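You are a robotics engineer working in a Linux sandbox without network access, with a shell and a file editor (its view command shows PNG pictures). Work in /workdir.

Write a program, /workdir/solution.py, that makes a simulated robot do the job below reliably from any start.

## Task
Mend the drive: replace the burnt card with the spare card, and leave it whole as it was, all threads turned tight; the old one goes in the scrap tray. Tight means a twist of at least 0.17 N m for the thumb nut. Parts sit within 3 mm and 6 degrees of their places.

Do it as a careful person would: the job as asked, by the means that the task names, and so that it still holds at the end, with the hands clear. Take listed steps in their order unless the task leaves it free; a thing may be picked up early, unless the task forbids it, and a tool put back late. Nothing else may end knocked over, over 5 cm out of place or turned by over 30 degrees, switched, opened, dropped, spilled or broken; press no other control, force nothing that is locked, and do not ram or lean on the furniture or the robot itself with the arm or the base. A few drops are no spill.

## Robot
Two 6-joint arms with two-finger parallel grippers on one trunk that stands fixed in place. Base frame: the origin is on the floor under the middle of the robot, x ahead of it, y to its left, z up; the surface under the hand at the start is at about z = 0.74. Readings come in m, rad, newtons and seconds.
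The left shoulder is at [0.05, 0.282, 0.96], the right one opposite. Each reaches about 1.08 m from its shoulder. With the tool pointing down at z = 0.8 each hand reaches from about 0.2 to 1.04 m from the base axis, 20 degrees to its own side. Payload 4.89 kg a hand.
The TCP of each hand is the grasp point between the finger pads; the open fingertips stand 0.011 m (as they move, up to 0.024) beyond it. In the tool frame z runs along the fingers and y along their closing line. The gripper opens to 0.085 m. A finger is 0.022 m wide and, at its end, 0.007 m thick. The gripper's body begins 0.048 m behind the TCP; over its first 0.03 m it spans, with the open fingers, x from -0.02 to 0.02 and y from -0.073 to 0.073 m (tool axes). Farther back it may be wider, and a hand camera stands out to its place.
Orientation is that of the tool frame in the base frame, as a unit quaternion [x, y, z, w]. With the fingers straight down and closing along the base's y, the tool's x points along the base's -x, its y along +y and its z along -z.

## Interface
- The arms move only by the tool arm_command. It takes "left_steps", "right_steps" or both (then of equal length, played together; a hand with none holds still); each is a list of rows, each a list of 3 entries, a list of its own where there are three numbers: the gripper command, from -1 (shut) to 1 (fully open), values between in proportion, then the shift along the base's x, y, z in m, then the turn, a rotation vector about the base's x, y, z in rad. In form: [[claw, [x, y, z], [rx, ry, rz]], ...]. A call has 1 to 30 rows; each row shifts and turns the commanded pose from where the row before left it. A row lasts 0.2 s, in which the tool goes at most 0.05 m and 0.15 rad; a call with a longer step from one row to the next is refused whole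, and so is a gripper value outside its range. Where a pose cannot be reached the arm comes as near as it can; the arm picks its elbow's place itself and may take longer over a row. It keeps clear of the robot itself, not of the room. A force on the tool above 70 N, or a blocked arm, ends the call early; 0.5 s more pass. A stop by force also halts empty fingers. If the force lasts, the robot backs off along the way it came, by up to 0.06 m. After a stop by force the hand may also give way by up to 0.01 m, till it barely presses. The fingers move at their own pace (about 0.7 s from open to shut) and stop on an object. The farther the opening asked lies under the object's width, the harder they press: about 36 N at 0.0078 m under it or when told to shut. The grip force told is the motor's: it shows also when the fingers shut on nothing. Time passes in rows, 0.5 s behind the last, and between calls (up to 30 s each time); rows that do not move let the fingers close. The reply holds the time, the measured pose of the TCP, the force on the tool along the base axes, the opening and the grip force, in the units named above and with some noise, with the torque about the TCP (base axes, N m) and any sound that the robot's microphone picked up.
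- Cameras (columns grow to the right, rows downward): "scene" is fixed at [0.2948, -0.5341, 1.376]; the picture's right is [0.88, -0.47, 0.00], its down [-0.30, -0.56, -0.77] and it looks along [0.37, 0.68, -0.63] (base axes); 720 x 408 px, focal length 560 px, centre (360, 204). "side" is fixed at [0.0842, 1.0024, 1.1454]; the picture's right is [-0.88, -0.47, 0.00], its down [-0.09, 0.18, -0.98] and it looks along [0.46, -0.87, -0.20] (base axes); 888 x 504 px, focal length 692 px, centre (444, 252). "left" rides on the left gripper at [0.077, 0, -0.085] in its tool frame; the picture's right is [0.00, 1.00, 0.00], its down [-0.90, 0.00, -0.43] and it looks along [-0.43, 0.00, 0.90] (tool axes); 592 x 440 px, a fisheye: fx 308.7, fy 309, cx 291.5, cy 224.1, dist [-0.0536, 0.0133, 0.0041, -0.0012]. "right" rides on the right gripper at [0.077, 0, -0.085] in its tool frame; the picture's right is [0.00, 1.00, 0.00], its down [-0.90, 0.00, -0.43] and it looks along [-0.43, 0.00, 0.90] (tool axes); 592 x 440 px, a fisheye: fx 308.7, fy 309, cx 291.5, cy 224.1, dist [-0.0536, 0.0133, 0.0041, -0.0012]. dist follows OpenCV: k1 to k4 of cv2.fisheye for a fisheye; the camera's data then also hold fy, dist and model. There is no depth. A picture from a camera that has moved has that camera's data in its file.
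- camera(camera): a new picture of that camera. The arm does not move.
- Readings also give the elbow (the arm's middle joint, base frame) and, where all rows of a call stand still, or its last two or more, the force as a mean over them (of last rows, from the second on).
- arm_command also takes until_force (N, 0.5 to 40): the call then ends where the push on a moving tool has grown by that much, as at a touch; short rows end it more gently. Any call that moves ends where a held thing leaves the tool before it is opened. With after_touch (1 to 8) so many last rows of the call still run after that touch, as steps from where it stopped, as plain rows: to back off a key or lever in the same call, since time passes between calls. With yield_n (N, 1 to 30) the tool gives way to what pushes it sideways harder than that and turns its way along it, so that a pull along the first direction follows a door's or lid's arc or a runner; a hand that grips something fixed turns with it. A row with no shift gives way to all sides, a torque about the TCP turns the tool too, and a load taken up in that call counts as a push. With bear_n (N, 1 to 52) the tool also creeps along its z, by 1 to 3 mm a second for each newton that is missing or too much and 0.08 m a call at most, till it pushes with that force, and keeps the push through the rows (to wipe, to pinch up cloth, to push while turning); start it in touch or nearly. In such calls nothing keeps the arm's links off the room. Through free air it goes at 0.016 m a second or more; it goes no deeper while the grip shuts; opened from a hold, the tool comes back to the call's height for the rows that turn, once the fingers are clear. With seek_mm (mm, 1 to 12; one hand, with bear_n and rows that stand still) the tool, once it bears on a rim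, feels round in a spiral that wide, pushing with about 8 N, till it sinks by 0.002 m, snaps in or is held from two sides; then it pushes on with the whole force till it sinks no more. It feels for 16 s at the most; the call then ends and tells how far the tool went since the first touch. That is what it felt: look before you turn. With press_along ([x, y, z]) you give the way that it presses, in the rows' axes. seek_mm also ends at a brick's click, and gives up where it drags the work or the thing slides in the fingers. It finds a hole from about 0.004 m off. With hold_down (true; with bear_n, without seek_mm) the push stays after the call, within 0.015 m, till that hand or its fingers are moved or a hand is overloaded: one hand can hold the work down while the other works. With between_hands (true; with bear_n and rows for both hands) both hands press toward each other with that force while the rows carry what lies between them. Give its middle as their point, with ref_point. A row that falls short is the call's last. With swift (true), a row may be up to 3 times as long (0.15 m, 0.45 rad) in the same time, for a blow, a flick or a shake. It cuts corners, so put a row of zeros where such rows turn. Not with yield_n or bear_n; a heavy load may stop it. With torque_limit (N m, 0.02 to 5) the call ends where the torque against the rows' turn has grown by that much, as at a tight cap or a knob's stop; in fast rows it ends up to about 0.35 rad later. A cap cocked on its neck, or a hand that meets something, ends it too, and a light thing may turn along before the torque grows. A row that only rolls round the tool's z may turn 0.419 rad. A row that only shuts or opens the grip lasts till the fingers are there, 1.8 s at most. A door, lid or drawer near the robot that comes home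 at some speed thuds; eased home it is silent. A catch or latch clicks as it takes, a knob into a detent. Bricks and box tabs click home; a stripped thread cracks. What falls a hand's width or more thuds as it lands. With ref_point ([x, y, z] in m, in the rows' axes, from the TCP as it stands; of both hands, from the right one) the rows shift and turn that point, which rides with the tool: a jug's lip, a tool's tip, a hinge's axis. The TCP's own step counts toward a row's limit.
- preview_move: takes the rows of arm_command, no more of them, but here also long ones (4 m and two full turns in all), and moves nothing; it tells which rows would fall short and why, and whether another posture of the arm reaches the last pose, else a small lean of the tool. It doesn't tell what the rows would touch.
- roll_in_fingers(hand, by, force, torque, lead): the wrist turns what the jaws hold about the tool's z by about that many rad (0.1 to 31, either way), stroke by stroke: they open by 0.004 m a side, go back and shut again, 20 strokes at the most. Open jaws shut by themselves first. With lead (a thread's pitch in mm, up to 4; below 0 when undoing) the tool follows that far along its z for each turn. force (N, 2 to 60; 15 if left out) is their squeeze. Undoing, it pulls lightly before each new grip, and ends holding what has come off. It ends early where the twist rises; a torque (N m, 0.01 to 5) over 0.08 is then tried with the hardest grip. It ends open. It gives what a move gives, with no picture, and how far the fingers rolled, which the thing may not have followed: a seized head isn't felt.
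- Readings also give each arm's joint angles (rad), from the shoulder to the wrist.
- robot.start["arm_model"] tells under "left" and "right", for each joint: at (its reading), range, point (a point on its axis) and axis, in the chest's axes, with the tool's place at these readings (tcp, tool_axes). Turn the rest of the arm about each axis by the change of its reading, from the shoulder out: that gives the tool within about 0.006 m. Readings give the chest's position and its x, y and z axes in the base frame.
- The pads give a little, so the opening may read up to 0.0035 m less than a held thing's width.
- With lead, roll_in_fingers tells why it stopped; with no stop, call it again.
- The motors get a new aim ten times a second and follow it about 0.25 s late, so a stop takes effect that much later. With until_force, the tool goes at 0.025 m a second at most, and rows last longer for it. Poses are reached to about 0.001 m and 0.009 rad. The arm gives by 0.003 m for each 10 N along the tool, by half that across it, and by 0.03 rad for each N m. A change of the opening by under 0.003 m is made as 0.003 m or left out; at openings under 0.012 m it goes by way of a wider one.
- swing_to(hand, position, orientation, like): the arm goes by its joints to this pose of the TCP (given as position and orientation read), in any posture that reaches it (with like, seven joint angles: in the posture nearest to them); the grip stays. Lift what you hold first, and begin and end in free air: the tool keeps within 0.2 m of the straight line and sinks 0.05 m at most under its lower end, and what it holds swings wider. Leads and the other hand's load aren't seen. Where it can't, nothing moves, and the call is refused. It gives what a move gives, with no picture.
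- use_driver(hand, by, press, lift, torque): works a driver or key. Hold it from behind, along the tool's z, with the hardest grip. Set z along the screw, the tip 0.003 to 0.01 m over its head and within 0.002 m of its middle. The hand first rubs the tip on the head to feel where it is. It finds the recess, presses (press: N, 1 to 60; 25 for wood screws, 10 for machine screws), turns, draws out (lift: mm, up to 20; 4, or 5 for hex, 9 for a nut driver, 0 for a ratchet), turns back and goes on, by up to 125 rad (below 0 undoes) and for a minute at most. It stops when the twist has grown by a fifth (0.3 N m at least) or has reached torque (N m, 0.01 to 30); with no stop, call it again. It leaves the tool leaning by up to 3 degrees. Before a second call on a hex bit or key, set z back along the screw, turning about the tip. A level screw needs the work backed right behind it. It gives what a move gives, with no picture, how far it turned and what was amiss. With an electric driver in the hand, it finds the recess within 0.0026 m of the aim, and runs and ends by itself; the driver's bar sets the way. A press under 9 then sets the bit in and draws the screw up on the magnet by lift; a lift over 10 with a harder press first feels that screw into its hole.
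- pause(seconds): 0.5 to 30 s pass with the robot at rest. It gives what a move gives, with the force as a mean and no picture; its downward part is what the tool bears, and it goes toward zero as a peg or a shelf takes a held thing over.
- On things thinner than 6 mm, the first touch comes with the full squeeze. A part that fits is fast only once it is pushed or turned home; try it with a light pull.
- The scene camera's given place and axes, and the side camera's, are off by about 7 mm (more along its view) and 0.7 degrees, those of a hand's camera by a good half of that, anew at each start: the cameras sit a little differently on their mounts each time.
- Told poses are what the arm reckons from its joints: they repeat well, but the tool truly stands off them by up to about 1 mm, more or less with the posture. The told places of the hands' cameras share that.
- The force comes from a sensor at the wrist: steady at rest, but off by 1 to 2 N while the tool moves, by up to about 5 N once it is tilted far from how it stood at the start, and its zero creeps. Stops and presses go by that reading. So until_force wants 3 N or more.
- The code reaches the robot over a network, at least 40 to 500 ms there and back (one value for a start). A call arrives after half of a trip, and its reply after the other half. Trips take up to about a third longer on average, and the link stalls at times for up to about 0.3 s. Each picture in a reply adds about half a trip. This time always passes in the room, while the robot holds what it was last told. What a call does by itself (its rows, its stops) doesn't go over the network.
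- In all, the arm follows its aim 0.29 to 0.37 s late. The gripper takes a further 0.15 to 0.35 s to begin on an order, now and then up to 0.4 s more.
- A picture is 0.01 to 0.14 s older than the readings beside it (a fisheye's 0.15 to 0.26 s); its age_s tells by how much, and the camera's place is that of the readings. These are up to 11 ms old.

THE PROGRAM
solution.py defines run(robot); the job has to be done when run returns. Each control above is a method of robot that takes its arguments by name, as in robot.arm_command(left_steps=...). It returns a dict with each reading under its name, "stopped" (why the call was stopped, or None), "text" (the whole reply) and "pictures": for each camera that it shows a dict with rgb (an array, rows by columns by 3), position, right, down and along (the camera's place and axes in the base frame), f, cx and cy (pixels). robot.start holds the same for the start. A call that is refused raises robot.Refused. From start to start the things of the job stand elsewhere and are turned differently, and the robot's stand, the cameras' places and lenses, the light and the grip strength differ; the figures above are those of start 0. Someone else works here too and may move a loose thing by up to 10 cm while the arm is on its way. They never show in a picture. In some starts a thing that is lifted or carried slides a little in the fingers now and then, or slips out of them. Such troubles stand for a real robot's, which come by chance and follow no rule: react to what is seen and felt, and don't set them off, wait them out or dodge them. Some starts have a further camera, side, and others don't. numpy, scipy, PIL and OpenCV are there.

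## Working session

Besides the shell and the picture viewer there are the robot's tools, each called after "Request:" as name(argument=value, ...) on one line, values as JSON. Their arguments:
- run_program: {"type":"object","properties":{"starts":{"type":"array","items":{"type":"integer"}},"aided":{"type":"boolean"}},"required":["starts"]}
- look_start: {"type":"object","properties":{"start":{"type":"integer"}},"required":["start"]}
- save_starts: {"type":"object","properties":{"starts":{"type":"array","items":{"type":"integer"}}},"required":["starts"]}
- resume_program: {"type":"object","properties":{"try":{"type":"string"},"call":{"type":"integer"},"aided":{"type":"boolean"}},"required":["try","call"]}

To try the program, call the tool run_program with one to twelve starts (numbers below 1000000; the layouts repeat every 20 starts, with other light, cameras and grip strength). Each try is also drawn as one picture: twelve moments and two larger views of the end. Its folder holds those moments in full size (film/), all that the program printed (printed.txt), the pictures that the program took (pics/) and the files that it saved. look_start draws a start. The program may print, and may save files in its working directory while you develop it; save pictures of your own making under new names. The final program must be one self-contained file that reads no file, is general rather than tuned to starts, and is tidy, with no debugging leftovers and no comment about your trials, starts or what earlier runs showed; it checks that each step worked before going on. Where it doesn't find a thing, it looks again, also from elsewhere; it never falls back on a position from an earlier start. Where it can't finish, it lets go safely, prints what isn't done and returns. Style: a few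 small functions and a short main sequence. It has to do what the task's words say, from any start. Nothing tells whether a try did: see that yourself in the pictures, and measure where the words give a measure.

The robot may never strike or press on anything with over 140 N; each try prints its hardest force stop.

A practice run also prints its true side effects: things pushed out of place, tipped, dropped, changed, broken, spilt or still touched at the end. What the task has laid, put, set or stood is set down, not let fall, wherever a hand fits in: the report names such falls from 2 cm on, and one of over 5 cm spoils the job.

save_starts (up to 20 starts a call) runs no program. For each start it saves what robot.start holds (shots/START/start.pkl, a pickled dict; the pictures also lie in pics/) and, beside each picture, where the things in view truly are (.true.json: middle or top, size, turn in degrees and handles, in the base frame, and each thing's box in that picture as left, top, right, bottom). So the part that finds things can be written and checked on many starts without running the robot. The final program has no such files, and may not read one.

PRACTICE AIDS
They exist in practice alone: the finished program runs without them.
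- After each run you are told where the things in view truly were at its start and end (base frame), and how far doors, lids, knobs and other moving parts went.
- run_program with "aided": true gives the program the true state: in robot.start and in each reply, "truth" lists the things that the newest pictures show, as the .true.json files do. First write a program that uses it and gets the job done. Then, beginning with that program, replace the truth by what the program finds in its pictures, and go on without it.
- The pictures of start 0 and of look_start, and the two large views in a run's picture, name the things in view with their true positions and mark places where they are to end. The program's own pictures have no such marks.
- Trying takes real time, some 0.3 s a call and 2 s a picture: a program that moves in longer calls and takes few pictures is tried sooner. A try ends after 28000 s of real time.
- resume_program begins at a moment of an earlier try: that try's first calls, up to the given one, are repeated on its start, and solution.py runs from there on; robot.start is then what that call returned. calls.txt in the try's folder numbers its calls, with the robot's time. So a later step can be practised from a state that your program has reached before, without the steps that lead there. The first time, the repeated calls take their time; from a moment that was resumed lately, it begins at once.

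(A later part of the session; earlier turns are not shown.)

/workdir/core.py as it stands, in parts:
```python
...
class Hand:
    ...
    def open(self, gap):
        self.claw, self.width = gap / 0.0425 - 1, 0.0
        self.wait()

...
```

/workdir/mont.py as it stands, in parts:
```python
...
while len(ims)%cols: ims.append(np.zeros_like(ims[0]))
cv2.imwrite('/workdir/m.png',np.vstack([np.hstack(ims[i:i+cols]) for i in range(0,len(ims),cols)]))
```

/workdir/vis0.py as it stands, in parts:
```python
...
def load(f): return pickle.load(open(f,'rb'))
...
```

```bash
cd /workdir && cat > show.py <<'EOF'
import sys,pickle,cv2,numpy as np,glob
# show.py cols scale [crop] pkl-globs
cols=int(sys.argv[1]); sc=float(sys.argv[2]); fs=sys.argv[3:]; crop=None
if ',' in fs[0]: crop=list(map(int,fs[0].split(','))); fs=fs[1:]
ims=[]
for f in fs:
    i=pickle.load(open(f,'rb'))['pic']['rgb'][...,::-1].copy()
    if crop: i=i[crop[1]:crop[3],crop[0]:crop[2]]
    i=cv2.resize(i,None,fx=sc,fy=sc,interpolation=cv2.INTER_CUBIC if sc>1 else cv2.INTER_AREA)
    cv2.putText(i,f[5:-4].replace('_start','/'),(4,14),0,0.45,(0,0,255),1); ims.append(i)
while len(ims)%cols: ims.append(np.zeros_like(ims[0]))
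cv2.imwrite('/workdir/m.png',np.vstack([np.hstack(ims[i:i+cols]) for i in range(0,len(ims),cols)]))
EOF
python3 - <<'EOF'
import pickle,glob
for s in (21,29,35,30,24):
    f=sorted(glob.glob(f'/workdir/runs/014_start{s}/*_run.pkl'))
    for g in f:
        d=pickle.load(open(g,'rb'))
        print(s,d['pose'][:3,3],[(t['name'][:5],t['centre'],t['yaw'],t['tilt'],t['foot_top_z']) for t in d['truth'] if t['name'] in('thumb nut','fan cover')])
EOF
tail -6 runs/014_start35/calls.txt | cut -c1-300; python3 show.py 4 0.8 runs/014_start{21,29,35,30}/*_run.pkl runs/014_start24/{48,49,50,51}*.pkl
```

```text
21 [0.5182 0.0013 0.8906] [('fan c', [0.609, 0.1, 0.82], -90.0, 0, [0.806, 0.833]), ('thumb', [0.609, 0.21, 0.82], -90.0, 0, [0.813, 0.826]), ('thumb', [0.434, 0.013, 0.746], 177.0, 180, [0.74, 0.753])]
21 [5.181e-01 9.000e-04 9.500e-01] [('fan c', [0.609, 0.1, 0.82], -90.0, 0, [0.806, 0.833]), ('thumb', [0.609, 0.21, 0.82], -90.0, 0, [0.813, 0.826]), ('thumb', [0.434, 0.013, 0.746], 177.0, 180, [0.74, 0.753])]
29 [0.4588 0.0599 0.8015] [('fan c', [0.559, -0.05, 0.82], -90.0, 0, [0.806, 0.833]), ('thumb', [0.456, 0.062, 0.746], -75.0, 0, [0.74, 0.753]), ('thumb', [0.459, -0.104, 0.746], -66.0, 0, [0.74, 0.753])]
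29 [0.4589 0.06   0.9496] [('fan c', [0.559, -0.05, 0.82], -90.0, 0, [0.806, 0.833]), ('thumb', [0.456, 0.062, 0.746], -75.0, 0, [0.74, 0.753]), ('thumb', [0.459, -0.104, 0.746], -66.0, 0, [0.74, 0.753])]
35 [0.6088 0.0097 0.8783] [('fan c', [0.609, -0.1, 0.82], -90.0, 0, [0.806, 0.833]), ('thumb', [0.608, 0.008, 0.831], -39.0, 26, [0.82, 0.842]), ('thumb', [0.509, -0.211, 0.746], -72.0, 0, [0.74, 0.753])]
35 [0.6084 0.0099 0.9495] [('fan c', [0.609, -0.1, 0.82], -90.0, 0, [0.806, 0.833]), ('thumb', [0.608, 0.008, 0.831], -39.0, 26, [0.82, 0.842]), ('thumb', [0.509, -0.211, 0.746], -72.0, 0, [0.74, 0.753])]
30 [ 0.5    -0.0494  0.8901] [('fan c', [0.439, -0.049, 0.753], -90.0, 0, [0.74, 0.767]), ('thumb', [0.509, 0.06, 0.746], -64.0, 0, [0.74, 0.753]), ('thumb', [0.509, -0.16, 0.746], -65.0, 0, [0.74, 0.753])]
30 [ 0.4999 -0.0496  0.9497] [('fan c', [0.439, -0.049, 0.753], -90.0, 0, [0.74, 0.767]), ('thumb', [0.509, 0.06, 0.746], -64.0, 0, [0.74, 0.753]), ('thumb', [0.509, -0.16, 0.746], -65.0, 0, [0.74, 0.753])]
24 [0.5586 0.1096 0.7658] [('fan c', [0.659, -0.001, 0.82], -90.0, 0, [0.806, 0.833]), ('thumb', [0.474, 0.126, 0.746], -65.0, 0, [0.74, 0.753]), ('thumb', [0.659, -0.11, 0.82], -92.0, 0, [0.813, 0.826])]
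24 [0.5584 0.1088 0.9502] [('fan c', [0.659, -0.001, 0.82], -90.0, 0, [0.806, 0.833]), ('thumb', [0.474, 0.126, 0.746], -65.0, 0, [0.74, 0.753]), ('thumb', [0.659, -0.11, 0.82], -92.0, 0, [0.813, 0.826])]
160 277.9 s arm_command
161 278.8 s arm_command
162 278.9 s camera
163 280.0 s arm_command
164 280.9 s arm_command
165 281.0 s camera
```

View /workdir/m.png

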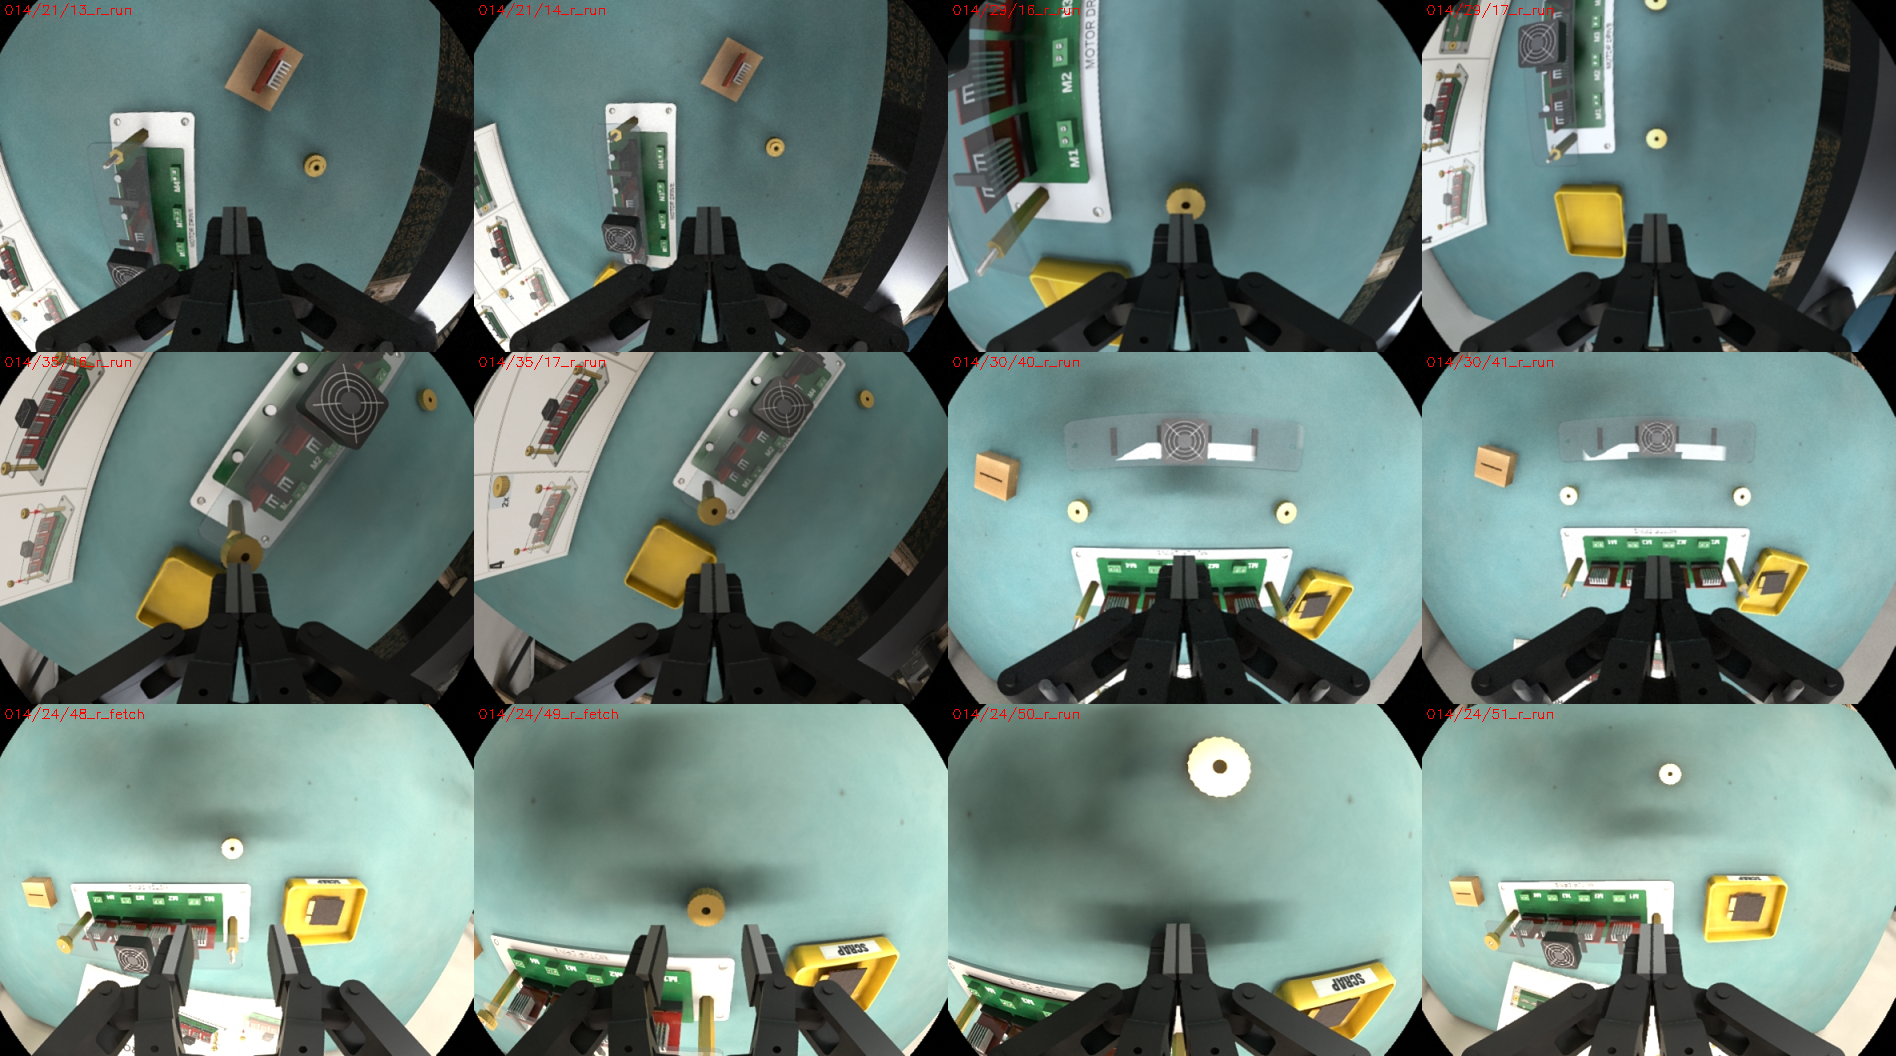

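```bash
cd /workdir && cat core.py
```

```text
import cv2
import numpy as np
from numpy.linalg import inv, norm
from scipy.ndimage import gaussian_filter1d
from scipy.optimize import least_squares
from scipy.spatial.transform import Rotation


class Failed(Exception):
    """A step cannot be finished."""


class Missed(Failed):
    """A part is not, or no longer, properly in the fingers."""


# ---------------------------------------------------------------- frames

def pose_of(position, rotation):
    pose = np.eye(4)
    pose[:3, :3], pose[:3, 3] = rotation, position
    return pose


def frame(x=0.0, y=0.0, z=0.0, yaw=0.0, roll=0.0, pitch=0.0):
    return pose_of([x, y, z], Rotation.from_euler("ZXY", [yaw, roll, pitch]).as_matrix())


def apply(pose, points):
    return points @ pose[:3, :3].T + pose[:3, 3]


def yaw_of(pose):
    return np.arctan2(pose[1, 0], pose[0, 0])


def difference(start, end):
    return end[:3, 3] - start[:3, 3], Rotation.from_matrix(end[:3, :3] @ start[:3, :3].T).as_rotvec()


def stepped(pose, shift, turn):
    return pose_of(pose[:3, 3] + shift, Rotation.from_rotvec(turn).as_matrix() @ pose[:3, :3])


def up(pose, height):
    return frame(z=height) @ pose


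def at_height(pose, z):
    return up(pose, z - pose[2, 3])


# ---------------------------------------------------------------- shapes

STEP, RISE, FALL, LINE = range(4)


def stroke(a, b, kind, count):
    a, b = np.array(a, float), np.array(b, float)
    points = a + (np.arange(count)[:, None] + 0.5) / count * (b - a)
    return np.c_[points, np.tile((b - a) / norm(b - a), (count, 1)), np.full(count, kind)]


def outline(x0, x1, y0, y1, z, kind, corner=0.005):
    sides = [((x0 + corner, y0), (x1 - corner, y0)), ((x1, y0 + corner), (x1, y1 - corner)),
             ((x1 - corner, y1), (x0 + corner, y1)), ((x0, y1 - corner), (x0, y0 + corner))]
    return np.vstack([stroke((*a, z), (*b, z), kind, int(norm(np.subtract(a, b)) / 0.003)) for a, b in sides])


def circle(y, z, radius, kind, count=32):
    angle = (np.arange(count) + 0.5) * 2 * np.pi / count
    c, s, one = np.cos(angle), np.sin(angle), np.ones(count)
    return np.c_[radius * c, y + radius * s, z * one, -s, c, 0 * one, kind * one]


def grille(z):
    return np.vstack([circle(0, z, radius, LINE) for radius in (0.01733, 0.01333, 0.00933)])


TABLE = 0.74
FINGERTIP = 0.024
STUDS = (-0.11, 0.11)
SLOTS = (-0.069, -0.023, 0.023, 0.069)
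BASE = np.vstack([outline(-0.0522, 0.0383, -0.1322, 0.1322, 0.0047, RISE, 0.008),
                  outline(-0.0429, 0.0331, -0.0981, 0.0981, 0.0105, FALL)])
DRIVE = np.vstack([BASE, grille(0.0934)] + [circle(y, 0.086, 0.0118, STEP) for y in STUDS])
CARRY = 0.15
PITCH = 0.0008
SWING = 2.15
TIGHT = 0.29


# ---------------------------------------------------------------- seeing

def ramp(value, low, high):
    return np.clip((value - low) / (high - low), 0, 1)


class View:
    def __init__(self, picture, hand_pose, mount):
        self.lens, self.hand_pose, self.camera = picture, hand_pose, hand_pose @ mount
        self.rgb = picture["rgb"].astype(np.float32)
        log = np.log(cv2.GaussianBlur(self.rgb, (0, 0), 1) + 8)
        tone = np.dstack([log[..., 0] - log[..., 1], log[..., 2] - log[..., 1], log[..., 1]])
        red, blue, light = np.moveaxis(tone - np.median(tone[20:260, 100:490], axis=(0, 1)), 2, 0)
        self.maps = {"table": ramp(np.hypot(red, blue), 0.2, 0.12) * ramp(light, -1.3, -1.0)}
        self.maps["thing"] = 1 - self.maps["table"]

    def project(self, points, camera=None):
        camera = self.camera if camera is None else camera
        x, y, z = np.moveaxis((points - camera[:3, 3]) @ camera[:3, :3], -1, 0)
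        radius = np.hypot(x, y) + 1e-12
        angle = np.arctan2(radius, z)
        scale = angle * np.polyval([*self.lens["dist"][::-1], 1], angle ** 2) / radius
        return np.stack([self.lens["cx"] + self.lens["f"] * scale * x, self.lens["cy"] + self.lens["fy"] * scale * y], -1)

    def edges(self, model, pose, reach, camera=None):
        points = apply(pose, model[:, :3])
        pixels = self.project(points, camera)
        along = self.project(points + 1e-4 * model[:, 3:6] @ pose[:3, :3].T, camera) - pixels
        along /= norm(along, axis=1, keepdims=True) + 1e-12
        inward = np.c_[along[:, 1], -along[:, 0]]
        offsets = np.arange(-reach - 2, reach + 2.01, 0.25)
        profile = sum(sample(self.rgb, (pixels + k * along)[:, None] + offsets[:, None] * inward[:, None])
                      for k in (-1, 0, 1)) / 3
        slope = 4 * gaussian_filter1d(profile, 2.5, axis=1, order=1)
        ridge = -16 * gaussian_filter1d(profile.mean(2), 3.5, axis=1, order=2)
        response = np.choose(model[:, 6:].astype(int), [norm(slope, axis=2), slope[..., 0], -slope[..., 0], ridge])
        peak = (response >= np.roll(response, 1, 1)) & (response > np.roll(response, -1, 1)) & (abs(offsets) <= reach)
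        score = peak * np.clip(response, 0, 25) * np.exp(-0.85 * (offsets / reach) ** 2)
        rows, best = np.arange(len(model)), score.argmax(1).clip(1, len(offsets) - 2)
        before, top, after = (response[rows, best + k] for k in (-1, 0, 1))
        offset = offsets[best] + 0.25 * np.clip((before - after) / (2 * (before - 2 * top + after) - 1e-9), -1, 1)
        seen = (score[rows, best] > 0) & (top > 2.5)
        return seen, (pixels + offset[:, None] * inward)[seen], inward[seen]


def sample(image, pixels):
    return cv2.remap(image, pixels.astype(np.float32), None, cv2.INTER_CUBIC)


def fit_edges(views, model, place, spread, reaches):
    """place(q) gives the model's pose and the cameras; spread is how far each q may be from zero."""
    q = np.zeros(len(spread))
    for reach in reaches:
        pose, cameras = place(q)
        found = [view.edges(model, pose, reach, camera) for view, camera in zip(views, cameras)]

        def misfit(q):
            pose, cameras = place(q)
            points = apply(pose, model[:, :3])
            return np.concatenate([((view.project(points[seen], camera) - pixels) * inward).sum(1)
                                   for view, camera, (seen, pixels, inward) in zip(views, cameras, found)]
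                                  + [0.3 * q / spread])
        result = least_squares(misfit, q, loss="cauchy", f_scale=max(0.3, reach / 5), x_scale=spread, max_nfev=15)
        q = result.x
    return q, (abs(result.fun[:-len(q)]) < 0.6).sum() / (len(model) * len(views))


def box(half_x, half_y, x=0.0):
    return lambda u, v: (abs(u - x) < half_x) & (abs(v) < half_y)


def disc(radius):
    return lambda u, v: np.hypot(u, v) < radius


def without(outer, inner):
    return lambda u, v: outer(u, v) & ~inner(u, v)


def match(view, centre, span, pattern, yaws, size, cell):
    """Score a pattern of (map, region) at each yaw and each place of a level grid round the centre."""
    half, margin = round(span / cell), round(size / cell)
    grid = np.moveaxis(np.mgrid[-half - margin:half + margin + 1, -half - margin:half + margin + 1, :1][..., 0], 0, -1) * cell + centre
    pixels = view.project(grid)
    maps = {name: sample(view.maps[name], pixels) for name, _ in pattern}
    x, y = np.mgrid[-margin:margin + 1, -margin:margin + 1] * cell
    scores = []
    for yaw in yaws:
        u, v = np.cos(yaw) * x + np.sin(yaw) * y, np.cos(yaw) * y - np.sin(yaw) * x
        shares = [cv2.filter2D(maps[name], -1, region(u, v) / region(u, v).sum()) for name, region in pattern]
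        scores.append(np.prod(shares, axis=0)[margin:-margin, margin:-margin])
    return np.array(scores), grid[margin:-margin, margin:-margin]


def free_spot(view, wish, half_x, half_y):
    scores, grid = match(view, wish[:3, 3], 0.25, [("table", box(half_x, half_y))], [yaw_of(wish)], 0.16, 0.004)
    cost = np.where(scores[0] > 0.995, norm(grid - wish[:3, 3], axis=2), np.inf)
    if np.isinf(cost.min()):
        raise Failed("there is no free place on the table")
    return pose_of(grid[np.unravel_index(cost.argmin(), cost.shape)], wish[:3, :3])


# ---------------------------------------------------------------- moving

class Hand:
    def __init__(self, robot, name):
        self.robot, self.name, self.reply, self.claw, self.width = robot, name, robot.start, 1.0, 0.0
        picture = robot.start["pictures"][name]
        axes = np.transpose([picture["right"], picture["down"], picture["along"]])
        self.mount = inv(self.pose) @ pose_of(picture["position"], axes)
        self.aim, self.table, self.drive = self.pose, TABLE, None

    def read(self, key):
        return np.array(self.reply[f"{self.name}_{key}"])

    @property
    def pose(self):
        return pose_of(self.read("position"), Rotation.from_quat(self.read("orientation")).as_matrix() * [-1, 1, -1])

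    def play(self, steps, **options):
        for first in range(0, len(steps), 30):
            rows = [[self.claw, shift.tolist(), turn.tolist()] for shift, turn in steps[first:first + 30]]
            self.reply = self.robot.arm_command(**{f"{self.name}_steps": rows}, **options)
            for _, shift, turn in rows:
                self.aim = stepped(self.aim, shift, turn)
            shift, turn = difference(self.pose, self.aim)
            if self.reply["stopped"]:
                shift, turn = shift * (abs(shift) < 0.001), turn * (abs(turn) < 0.01)
            self.aim = stepped(self.pose, shift.clip(-0.0006, 0.0006), turn.clip(-0.005, 0.005))
            if self.read("finger_gap") < self.width - 0.005:
                self.width = 0.0
                raise Missed("a part slipped out of the fingers")
            if self.reply["stopped"]:
                return True
        return False

    def wait(self, rows=1, **options):
        return self.play([(np.zeros(3), np.zeros(3))] * rows, **options)

    def move(self, *targets, step=0.04, **options):
        steps = []
        for start, end in zip((self.aim,) + targets, targets):
            shift, turn = difference(start, end)
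            count = max(1, int(np.ceil(max(norm(shift) / step, norm(turn) / 0.14))))
            steps += [(shift / count, turn / count)] * count
        stopped = self.play(steps, **options)
        if stopped and not options:
            raise Failed(f"the {self.name} arm was stopped: {self.reply['stopped']}")
        return stopped

    def settle(self, target):
        for _ in range(3):
            self.move(target)
            shift, turn = difference(self.aim, target)
            if norm(shift) < 0.0002 and norm(turn) < 0.002:
                break

    def travel(self, target):
        height = self.table + CARRY
        self.move(at_height(self.aim, max(height, self.aim[2, 3])), at_height(target, max(height, target[2, 3])), target)

    def feel(self, distance, force=3, step=0.0015):
        """Go straight up (or down, if negative) till the force is met; tells whether it was."""
        return self.move(up(self.aim, distance), step=step, until_force=force)

    def open(self, gap):
        self.claw, self.width = gap / 0.0425 - 1, 0.0
        self.wait()

    def grip(self, width):
        self.open(0)
        if abs(self.read("finger_gap") - width) > 0.003:
            raise Missed("the fingers did not close on the part")
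        self.width = width

    def twist(self, angle, step=0.4, **options):
        count = int(np.ceil(abs(angle) / step))
        axis = self.aim[:3, 2] * angle / count
        return self.play([(axis * PITCH / (2 * np.pi) * (self.width > 0), axis)] * count, **options)

    def look(self):
        self.wait()
        return View(self.robot.camera(camera=self.name)["pictures"][self.name], self.pose, self.mount)

    def retire(self):
        self.travel(frame(0.5, 0.46 if self.name == "left" else -0.46, self.table + 0.32))


# ---------------------------------------------------------------- finding

def calibrate(hand, rough):
    views = []
    for y, z, yaw in ((0, 0.19, 0), (0.03, 0.16, 1.57), (0.11, 0.13, 0), (-0.03, 0.16, -1.57), (-0.11, 0.13, 0)):
        hand.move(rough @ frame(0, y, z, yaw))
        views.append(hand.look())

    def place(q):
        return rough @ frame(q[0], q[1], 0, q[2]), [view.camera @ frame(*q[3:]) for view in views]
    q, share = fit_edges(views, DRIVE, place, np.array([0.02, 0.02, 0.1] + [0.005] * 3 + [0.01] * 3), (16, 12, 9, 6, 4, 2.5, 1.5))
    note("calibrated", hand.name, np.round(q * 1000, 1), round(share, 2))
    hand.drive, hand.mount = place(q)[0], hand.mount @ frame(*q[3:])
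    fan = hand.drive @ frame(z=0.0934 + FINGERTIP)
    hand.open(0)
    hand.travel(up(fan, 0.012))
    if not hand.feel(-0.03):
        raise Failed("the fan is not felt where it was seen")
    error = hand.pose[2, 3] - fan[2, 3]
    note("touch", round(error * 1000, 1), hand.read("wrist_force"))
    hand.table, hand.drive, hand.mount = TABLE + error, up(hand.drive, error), up(hand.mount, error)
    hand.move(up(fan, 0.03))


class Part:
    def __init__(self, name, grip, width, room):
        self.name, self.grip, self.width, self.room = name, grip, width, room


NUT = Part("thumb nut", frame(z=0.0262), 0.0235, (0.035, 0.04))
COVER = Part("fan cover", frame(z=0.032), 0.040, (0.04, 0.137))
CARD = Part("spare card", frame(x=-0.005, z=0.0455, yaw=np.pi / 2), 0.0116, None)


def take(hand, part, pose):
    hand.open(part.width + 0.016)
    above = up(pose @ part.grip, 0.04)
    hand.travel(above) if norm(difference(hand.aim, above)[0]) > 0.01 else hand.move(above)
    if hand.move(pose @ part.grip, step=0.004, until_force=6):
        raise Missed("the fingers met something")
    hand.grip(part.width)


def park(hand, part, spot):
    hand.travel(up(spot @ part.grip, 0.02))
    hand.look()
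    if not hand.feel(-0.03, step=0.002):
        raise Failed("the table is not felt")
    note("parked", part.name, np.round(hand.pose[2, 3] - spot[2, 3] - part.grip[2, 3], 4), hand.read("wrist_force"))
    hand.open(part.width + 0.016)
    hand.move(up(hand.aim, 0.05))
    hand.look()


def choose_spot(hand, part, x, y):
    wish = hand.drive @ frame(x, y)
    hand.travel(up(wish, 0.25))
    return free_spot(hand.look(), wish, *part.room)


def unscrew(hand, seat):
    take(hand, NUT, seat @ frame(yaw=-SWING))
    turned = 0
    while turned < 70:
        hand.twist(2 * SWING)
        turned += 2 * SWING
        if turned > 30 and not hand.feel(0.005, 6):
            note("nut off after", turned)
            return
        hand.open(NUT.width + 0.012)
        hand.twist(-2 * SWING)
        hand.move(up(seat, turned * PITCH / (2 * np.pi)) @ frame(yaw=-SWING) @ NUT.grip)
        hand.grip(NUT.width)
    raise Failed("a nut does not come off")


def screw(hand, seat):
    turned = 0
    while turned < 70:
        start = yaw_of(inv(seat) @ hand.pose)
        stopped = hand.twist(-SWING - start, torque_limit=0.1)
        turned += start - yaw_of(inv(seat) @ hand.pose)
        height = hand.pose[2, 3] - (seat @ NUT.grip)[2, 3]
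        note("stroke", round(turned, 1), round(height * 1000, 1), hand.read("wrist_force"), hand.read("wrist_torque"), stopped)
        hand.open(NUT.width + 0.012)
        hand.twist(SWING - yaw_of(inv(seat) @ hand.pose))
        hand.move(up(seat, max(0, 38 - turned) * PITCH / (2 * np.pi)) @ frame(yaw=SWING) @ NUT.grip)
        hand.grip(NUT.width)
        if stopped:
            rest = hand.read("wrist_torque")[2]
            stopped = hand.twist(-0.9, 0.03, torque_limit=TIGHT)
            note("tight", stopped, rest, hand.read("wrist_torque"), yaw_of(inv(seat) @ hand.pose) - SWING)
            if stopped:
                hand.open(NUT.width + 0.016)
                hand.move(up(hand.aim, 0.04))
                return
    raise Failed("a nut does not get tight")


def fetch(hand, part, near):
    for attempt in range(4):
        hand.open(part.width + 0.016)
        hand.travel(at_height(near @ part.grip, hand.table + 0.2))
        near = find(hand.look(), part, near)
        hand.travel(up(near @ part.grip, 0.04))
        pose = find(hand.look(), part, near)
        if norm(difference(pose, near)[0]) > 0.004:
            note("MOVED", part.name)
            near = pose
            continue
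        take(hand, part, pose)
        hand.look()
        hand.move(up(hand.aim, 0.03))
        hand.look()
        return
    raise Failed("cannot take the " + part.name)


def insert(hand, part, seat, lead_in, depth, force):
    """lead_in: height over the seat at which the part meets its guide; depth: height that counts as entered."""
    hand.travel(up(seat @ part.grip, lead_in + 0.012))
    held = in_hand(hand.look(), part)
    hand.settle(up(seat @ inv(held), lead_in + 0.003))
    note('aligned', np.round(np.r_[difference(seat, hand.pose @ held)] * 1000, 1))
    hand.feel(-lead_in - 0.008, 7)
    height = (hand.pose @ held)[2, 3] - seat[2, 3]
    note("insert", part.name, round(height * 1000, 1), hand.read("wrist_force"), hand.read("wrist_torque"))
    if height > depth:
        hand.wait(3, bear_n=8, seek_mm=4)
        height = (hand.pose @ held)[2, 3] - seat[2, 3]
        note("SEEK", round(height * 1000, 1), hand.reply["stopped"], np.round(np.r_[difference(seat, hand.pose @ held)] * 1000, 1))
        if height > depth:
            raise Failed("the " + part.name + " does not go in")
    if force:
        hand.feel(-0.012, force, 0.001)
        note("pushed", round(((hand.pose @ held)[2, 3] - seat[2, 3]) * 1000, 1), hand.read("wrist_force"), hand.reply.get("heard"))
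    hand.look()


def scrap(hand):
    hand.travel(hand.drive @ frame(-0.02, 0, 0.17))
    slot = find_burnt(hand.look(), hand.drive)
    hand.travel(frame(0.58, 0.2, hand.table + 0.28))
    tray = find_tray(hand.look())
    take(hand, CARD, hand.drive @ frame(0, slot, 0.0147))
    hand.look()
    hand.move(up(hand.aim, 0.015), step=0.003)
    hand.travel(up(tray, CARRY))
    tray = find_tray(hand.look())
    card = tray @ frame(0, -0.02, 0.005) @ frame(roll=-0.5) @ frame(yaw=-np.pi / 2)
    hand.travel(up(card @ CARD.grip, 0.015))
    hand.look()
    if not hand.feel(-0.03, step=0.002):
        raise Failed("the tray is not felt")
    note("in tray", np.round(hand.pose[2, 3] - (card @ CARD.grip)[2, 3], 4), hand.read("wrist_force"))
    hand.open(0.022)
    hand.move(hand.aim @ frame(z=0.04), step=0.008)
    hand.travel(up(tray, CARRY))
    hand.look()
    return slot


def mend(left, right):
    for hand, other in ((left, right), (right, left)):
        other.retire()
        hand.travel(frame(0.56, 0, TABLE + 0.29))
        calibrate(hand, find_drive(hand.look()))
    drive = right.drive
    nuts = []
    for y in STUDS:
        nuts.append(choose_spot(right, NUT, -0.1, y))
        unscrew(right, drive @ frame(0, y, 0.0735))
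        right.move(up(right.aim, 0.025))
        park(right, NUT, nuts[-1] @ frame(yaw=np.pi / 2))
    cover = choose_spot(right, COVER, -0.17, 0)
    take(right, COVER, drive @ frame(z=0.066))
    right.look()
    right.move(up(right.aim, 0.03), step=0.006)
    park(right, COVER, cover)
    right.retire()
    slot = scrap(left)
    left.retire()
    right.travel(frame(0.55, -0.18, right.table + 0.28))
    fetch(right, CARD, find(right.look(), CARD, frame(0.6, -0.18, right.table)))
    insert(right, CARD, drive @ frame(0, slot, 0.0147), 0.0055, 0.0045, 14)
    right.open(0.028)
    right.move(up(right.aim, 0.045))
    right.look()
    right.open(0)
    top = drive @ frame(0, slot, 0.0662 + FINGERTIP, np.pi / 2)
    right.move(up(top, 0.006))
    right.feel(-0.012, 12, 0.001)
    note("card top", round((right.pose[2, 3] - top[2, 3]) * 1000, 1), right.read("wrist_force"), right.reply.get("heard"))
    fetch(right, COVER, cover)
    insert(right, COVER, drive @ frame(z=0.066), 0.0205, 0.002, 0)
    right.open(0.056)
    for y, spot in zip(STUDS, nuts):
        fetch(right, NUT, spot)
        seat = drive @ frame(0, y, 0.0735)
        insert(right, NUT, seat, 0.0175, 0.008, 0)
        screw(right, seat)
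    right.travel(drive @ frame(z=0.19))
    right.look()
    right.retire()


def run(robot):
    left, right = Hand(robot, "left"), Hand(robot, "right")
    try:
        mend(left, right)
    except Failed as reason:
        print("Not done:", reason)
```

```bash
cd /workdir && cat dev1.py show.py mont.py summ.py; ls; ls runs | head -100; ls runs/014_start22
```

```text
# ---- development harness
import pickle, sys, traceback
np.set_printoptions(suppress=True, linewidth=200)
LOG = open('log.txt', 'w'); STATE = {'n': 0, 'truth': [], 't': 0}
def note(*a):
    print(round(STATE['t']), *a, file=LOG, flush=True)
def things(name, truth=None):
    return [t for t in (truth or STATE['truth']) if t['name'] == name and 'centre' in t]
_look = Hand.look
def look(self):
    self.wait()
    r = self.robot.camera(camera=self.name); pic = r['pictures'][self.name]
    v = View(pic, self.pose, self.mount); STATE['truth'] = v.truth = r.get('truth') or []
    tag = '%02d_%s_%s' % (STATE['n'], self.name[0], sys._getframe(1).f_code.co_name); STATE['n'] += 1
    pickle.dump(dict(pic=pic, pose=self.pose, mount=self.mount, truth=v.truth, drive=self.drive, gap=float(self.read('finger_gap')), width=self.width), open(tag + '.pkl', 'wb'))
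    msg = ''
    if self.width:
        near = sorted([t for t in v.truth if 'centre' in t and t['name'] in ('thumb nut', 'fan cover', 'spare card', 'burnt card') and abs(t['size'][1] - self.width) < 0.013 and (t['name'] != 'thumb nut' or self.width > 0.02)], key=lambda t: norm(np.array(t['centre']) - self.pose[:3, 3]))
        if near: msg = (near[0]['name'], np.round(apply(inv(self.pose), np.array(near[0]['centre'])) * 1000, 1).tolist(), near[0]['tilt'])
    note('look', tag, msg)
    return v
Hand.look = look
_play = Hand.play
def play(self, steps, **o):
    try:
        return _play(self, steps, **o)
    finally:
        STATE['t'] = self.reply['time']
        if self.reply.get('heard'): note('heard', self.reply['heard'])
        if self.reply['stopped'] and not o: note('STOPPED', self.reply['stopped'])
Hand.play = play
def find_drive(view):
    c = things('fan cover')[0]['centre']; return frame(c[0] + 0.003, c[1] - 0.003, TABLE)
def find_tray(view):
    t = things('scrap tray')
    if t: STATE['tray'] = t[0]['centre']
    c = STATE['tray']; return frame(c[0], c[1], TABLE)
def find_burnt(view, drive):
    return min(SLOTS, key=lambda y: abs(drive[1, 3] + y - things('burnt card')[0]['centre'][1]))
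def true_pose(t, part):
    c = t['centre']; yaw = np.radians(t['yaw'] + 90)
    if part is NUT: return frame(c[0], c[1], c[2] - 0.0064, 0)
    if part is COVER: return frame(c[0], c[1], c[2] - 0.0137, (yaw + np.pi / 2) % np.pi - np.pi / 2)
    return frame(c[0], c[1], c[2] - 0.0257, yaw) @ frame(x=0.005)
def find(view, part, near):
    t = min(things(part.name), key=lambda t: norm(np.array(t['centre']) - near[:3, 3]))
    if t['tilt'] > 10: raise Failed('lying ' + str(t))
    return at_height(true_pose(t, part), STATE['right'].table + (0.004 if part is CARD else 0))
def in_hand(view, part):
    t = min(things(part.name), key=lambda t: norm(np.array(t['centre']) - view.hand_pose[:3, 3]))
    held = inv(part.grip); seen = inv(view.hand_pose) @ true_pose(t, part)
    if abs(seen[2, 3] - held[2, 3]) > 0.0015: note('SLID', np.round(seen[:3, 3] - held[:3, 3], 4), t); held[2, 3] = seen[2, 3]
    if abs(seen[0, 3] - held[0, 3]) > 0.0012: held[0, 3] = seen[0, 3]
    return held
def run(robot):
    left, right = Hand(robot, "left"), Hand(robot, "right"); STATE['right'] = right
    try:
        mend(left, right); print('done', STATE['t'])
    except Exception as e:
        note(traceback.format_exc()); print('Not done:', repr(e)[:200], STATE['t'])
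        for h in (left, right):
            h.width = 0
            if h.pose[2, 3] < 1.0:
                h.wait(5); h.look(); h.move(at_height(h.pose, 0.95)); h.look()
                note([t for t in STATE['truth'] if t['name'] in ('thumb nut', 'fan cover', 'spare card', 'burnt card')])
import sys,pickle,cv2,numpy as np,glob
# show.py cols scale [crop] pkl-globs
cols=int(sys.argv[1]); sc=float(sys.argv[2]); fs=sys.argv[3:]; crop=None
if ',' in fs[0]: crop=list(map(int,fs[0].split(','))); fs=fs[1:]
ims=[]
for f in fs:
    i=pickle.load(open(f,'rb'))['pic']['rgb'][...,::-1].copy()
    if crop: i=i[crop[1]:crop[3],crop[0]:crop[2]]
    i=cv2.resize(i,None,fx=sc,fy=sc,interpolation=cv2.INTER_CUBIC if sc>1 else cv2.INTER_AREA)
    cv2.putText(i,f[5:-4].replace('_start','/'),(4,14),0,0.45,(0,0,255),1); ims.append(i)
while len(ims)%cols: ims.append(np.zeros_like(ims[0]))
cv2.imwrite('/workdir/m.png',np.vstack([np.hstack(ims[i:i+cols]) for i in range(0,len(ims),cols)]))
import cv2,sys,numpy as np
# mont.py cols scale [crop x0,y0,x1,y1] files...
cols=int(sys.argv[1]); sc=float(sys.argv[2]); fs=sys.argv[3:]; crop=None
if ',' in fs[0]: crop=list(map(int,fs[0].split(','))); fs=fs[1:]
ims=[]
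for f in fs:
    i=cv2.imread(f)
    if crop: i=i[crop[1]:crop[3],crop[0]:crop[2]]
    i=cv2.resize(i,None,fx=sc,fy=sc,interpolation=cv2.INTER_CUBIC if sc>1 else cv2.INTER_AREA)
    cv2.putText(i,'/'.join(f.split('/')[-3:])[-40:],(4,14),0,0.45,(0,0,255),1)
    ims.append(i)
H=max(i.shape[0] for i in ims);W=max(i.shape[1] for i in ims)
ims=[cv2.copyMakeBorder(i,0,H-i.shape[0],0,W-i.shape[1],0) for i in ims]
while len(ims)%cols: ims.append(np.zeros_like(ims[0]))
cv2.imwrite('/workdir/m.png',np.vstack([np.hstack(ims[i:i+cols]) for i in range(0,len(ims),cols)]))
import json,glob,pickle,numpy as np,sys
for s in (map(int,sys.argv[1:]) if len(sys.argv)>1 else range(20)):
    d=pickle.load(open(f'shots/{s}/start.pkl','rb'))
    T={}
    for f in glob.glob(f'shots/{s}/pics/*.true.json'):
        for t in json.load(open(f))['things']:
            if 'centre' in t: T[t['name']]=t
    g=lambda n:(f"{T[n]['centre'][0]:.3f},{T[n]['centre'][1]:+.3f},{T[n]['yaw']:.0f}" if n in T else None)
    print(s,len(d['pictures']),'cov',g('fan cover'),T['fan cover']['centre'][2],'burnt',g('burnt card'),'hold',g('card holder'),'tray',g('scrap tray'),'leaf',g('leaflet'),'L',np.round(d['left_position'],2),'R',np.round(d['right_position'],2), d['pictures']['right']['f'],d['pictures']['right']['rgb'].shape)
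core.py
dev1.py
exp.py
lib0.py
m.png
m1.png
m2.png
mont.py
mounts.pkl
pics
runs
shots
show.py
solution.py
start0
summ.py
t1.py
t2.py
t3.py
t4.py
t5.py
t6.py
t7.py
t8.py
t9.py
vis0.py
002_start0
003_start0
004_start0
005_start0
006_start0
007_start0
008_start0
009_start0
010_start1
010_start12
010_start13
010_start15
010_start16
010_start17
010_start19
010_start2
010_start3
010_start5
010_start7
010_start9
011_start0
011_start13
012_start0
012_start13
013_start13
014_start21
014_start22
014_start23
014_start24
014_start25
014_start26
014_start27
014_start29
014_start30
014_start35
014_start36
014_start37
00_l_mend.pkl
01_l_calibrate.pkl
02_l_calibrate.pkl
03_l_calibrate.pkl
04_l_calibrate.pkl
05_l_calibrate.pkl
06_r_mend.pkl
07_r_calibrate.pkl
08_r_calibrate.pkl
09_r_calibrate.pkl
10_r_calibrate.pkl
11_r_calibrate.pkl
12_r_choose_spot.pkl
13_r_park.pkl
14_r_park.pkl
15_r_choose_spot.pkl
16_r_park.pkl
17_r_park.pkl
18_r_choose_spot.pkl
19_r_mend.pkl
20_r_park.pkl
21_r_park.pkl
22_l_scrap.pkl
23_l_scrap.pkl
24_l_scrap.pkl
25_l_scrap.pkl
26_l_scrap.pkl
27_l_scrap.pkl
28_r_mend.pkl
29_r_fetch.pkl
30_r_fetch.pkl
31_r_fetch.pkl
32_r_fetch.pkl
33_r_insert.pkl
34_r_insert.pkl
35_r_mend.pkl
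36_r_fetch.pkl
37_r_fetch.pkl
38_r_fetch.pkl
39_r_fetch.pkl
40_r_insert.pkl
41_r_insert.pkl
42_r_fetch.pkl
43_r_fetch.pkl
44_r_fetch.pkl
45_r_fetch.pkl
46_r_insert.pkl
47_r_insert.pkl
48_r_fetch.pkl
49_r_fetch.pkl
50_r_fetch.pkl
51_r_fetch.pkl
52_r_insert.pkl
53_r_insert.pkl
54_r_mend.pkl
calls.txt
film
film.png
log.txt
pics
printed.txt
solution.py
```

```bash
cd /workdir && python show.py 3 0.8 runs/014_start22/{00_l_mend,06_r_mend,22_l_scrap,23_l_scrap,25_l_scrap,27_l_scrap,28_r_mend,29_r_fetch,30_r_fetch,31_r_fetch,33_r_insert,34_r_insert}.pkl; cp m.png m1.png; python show.py 3 0.8 runs/014_start22/{35_r_mend,36_r_fetch,37_r_fetch,39_r_fetch,40_r_insert,41_r_insert,42_r_fetch,43_r_fetch,45_r_fetch,46_r_insert,47_r_insert,54_r_mend}.pkl; cp m.png m2.png
```

```text
(no output)
```

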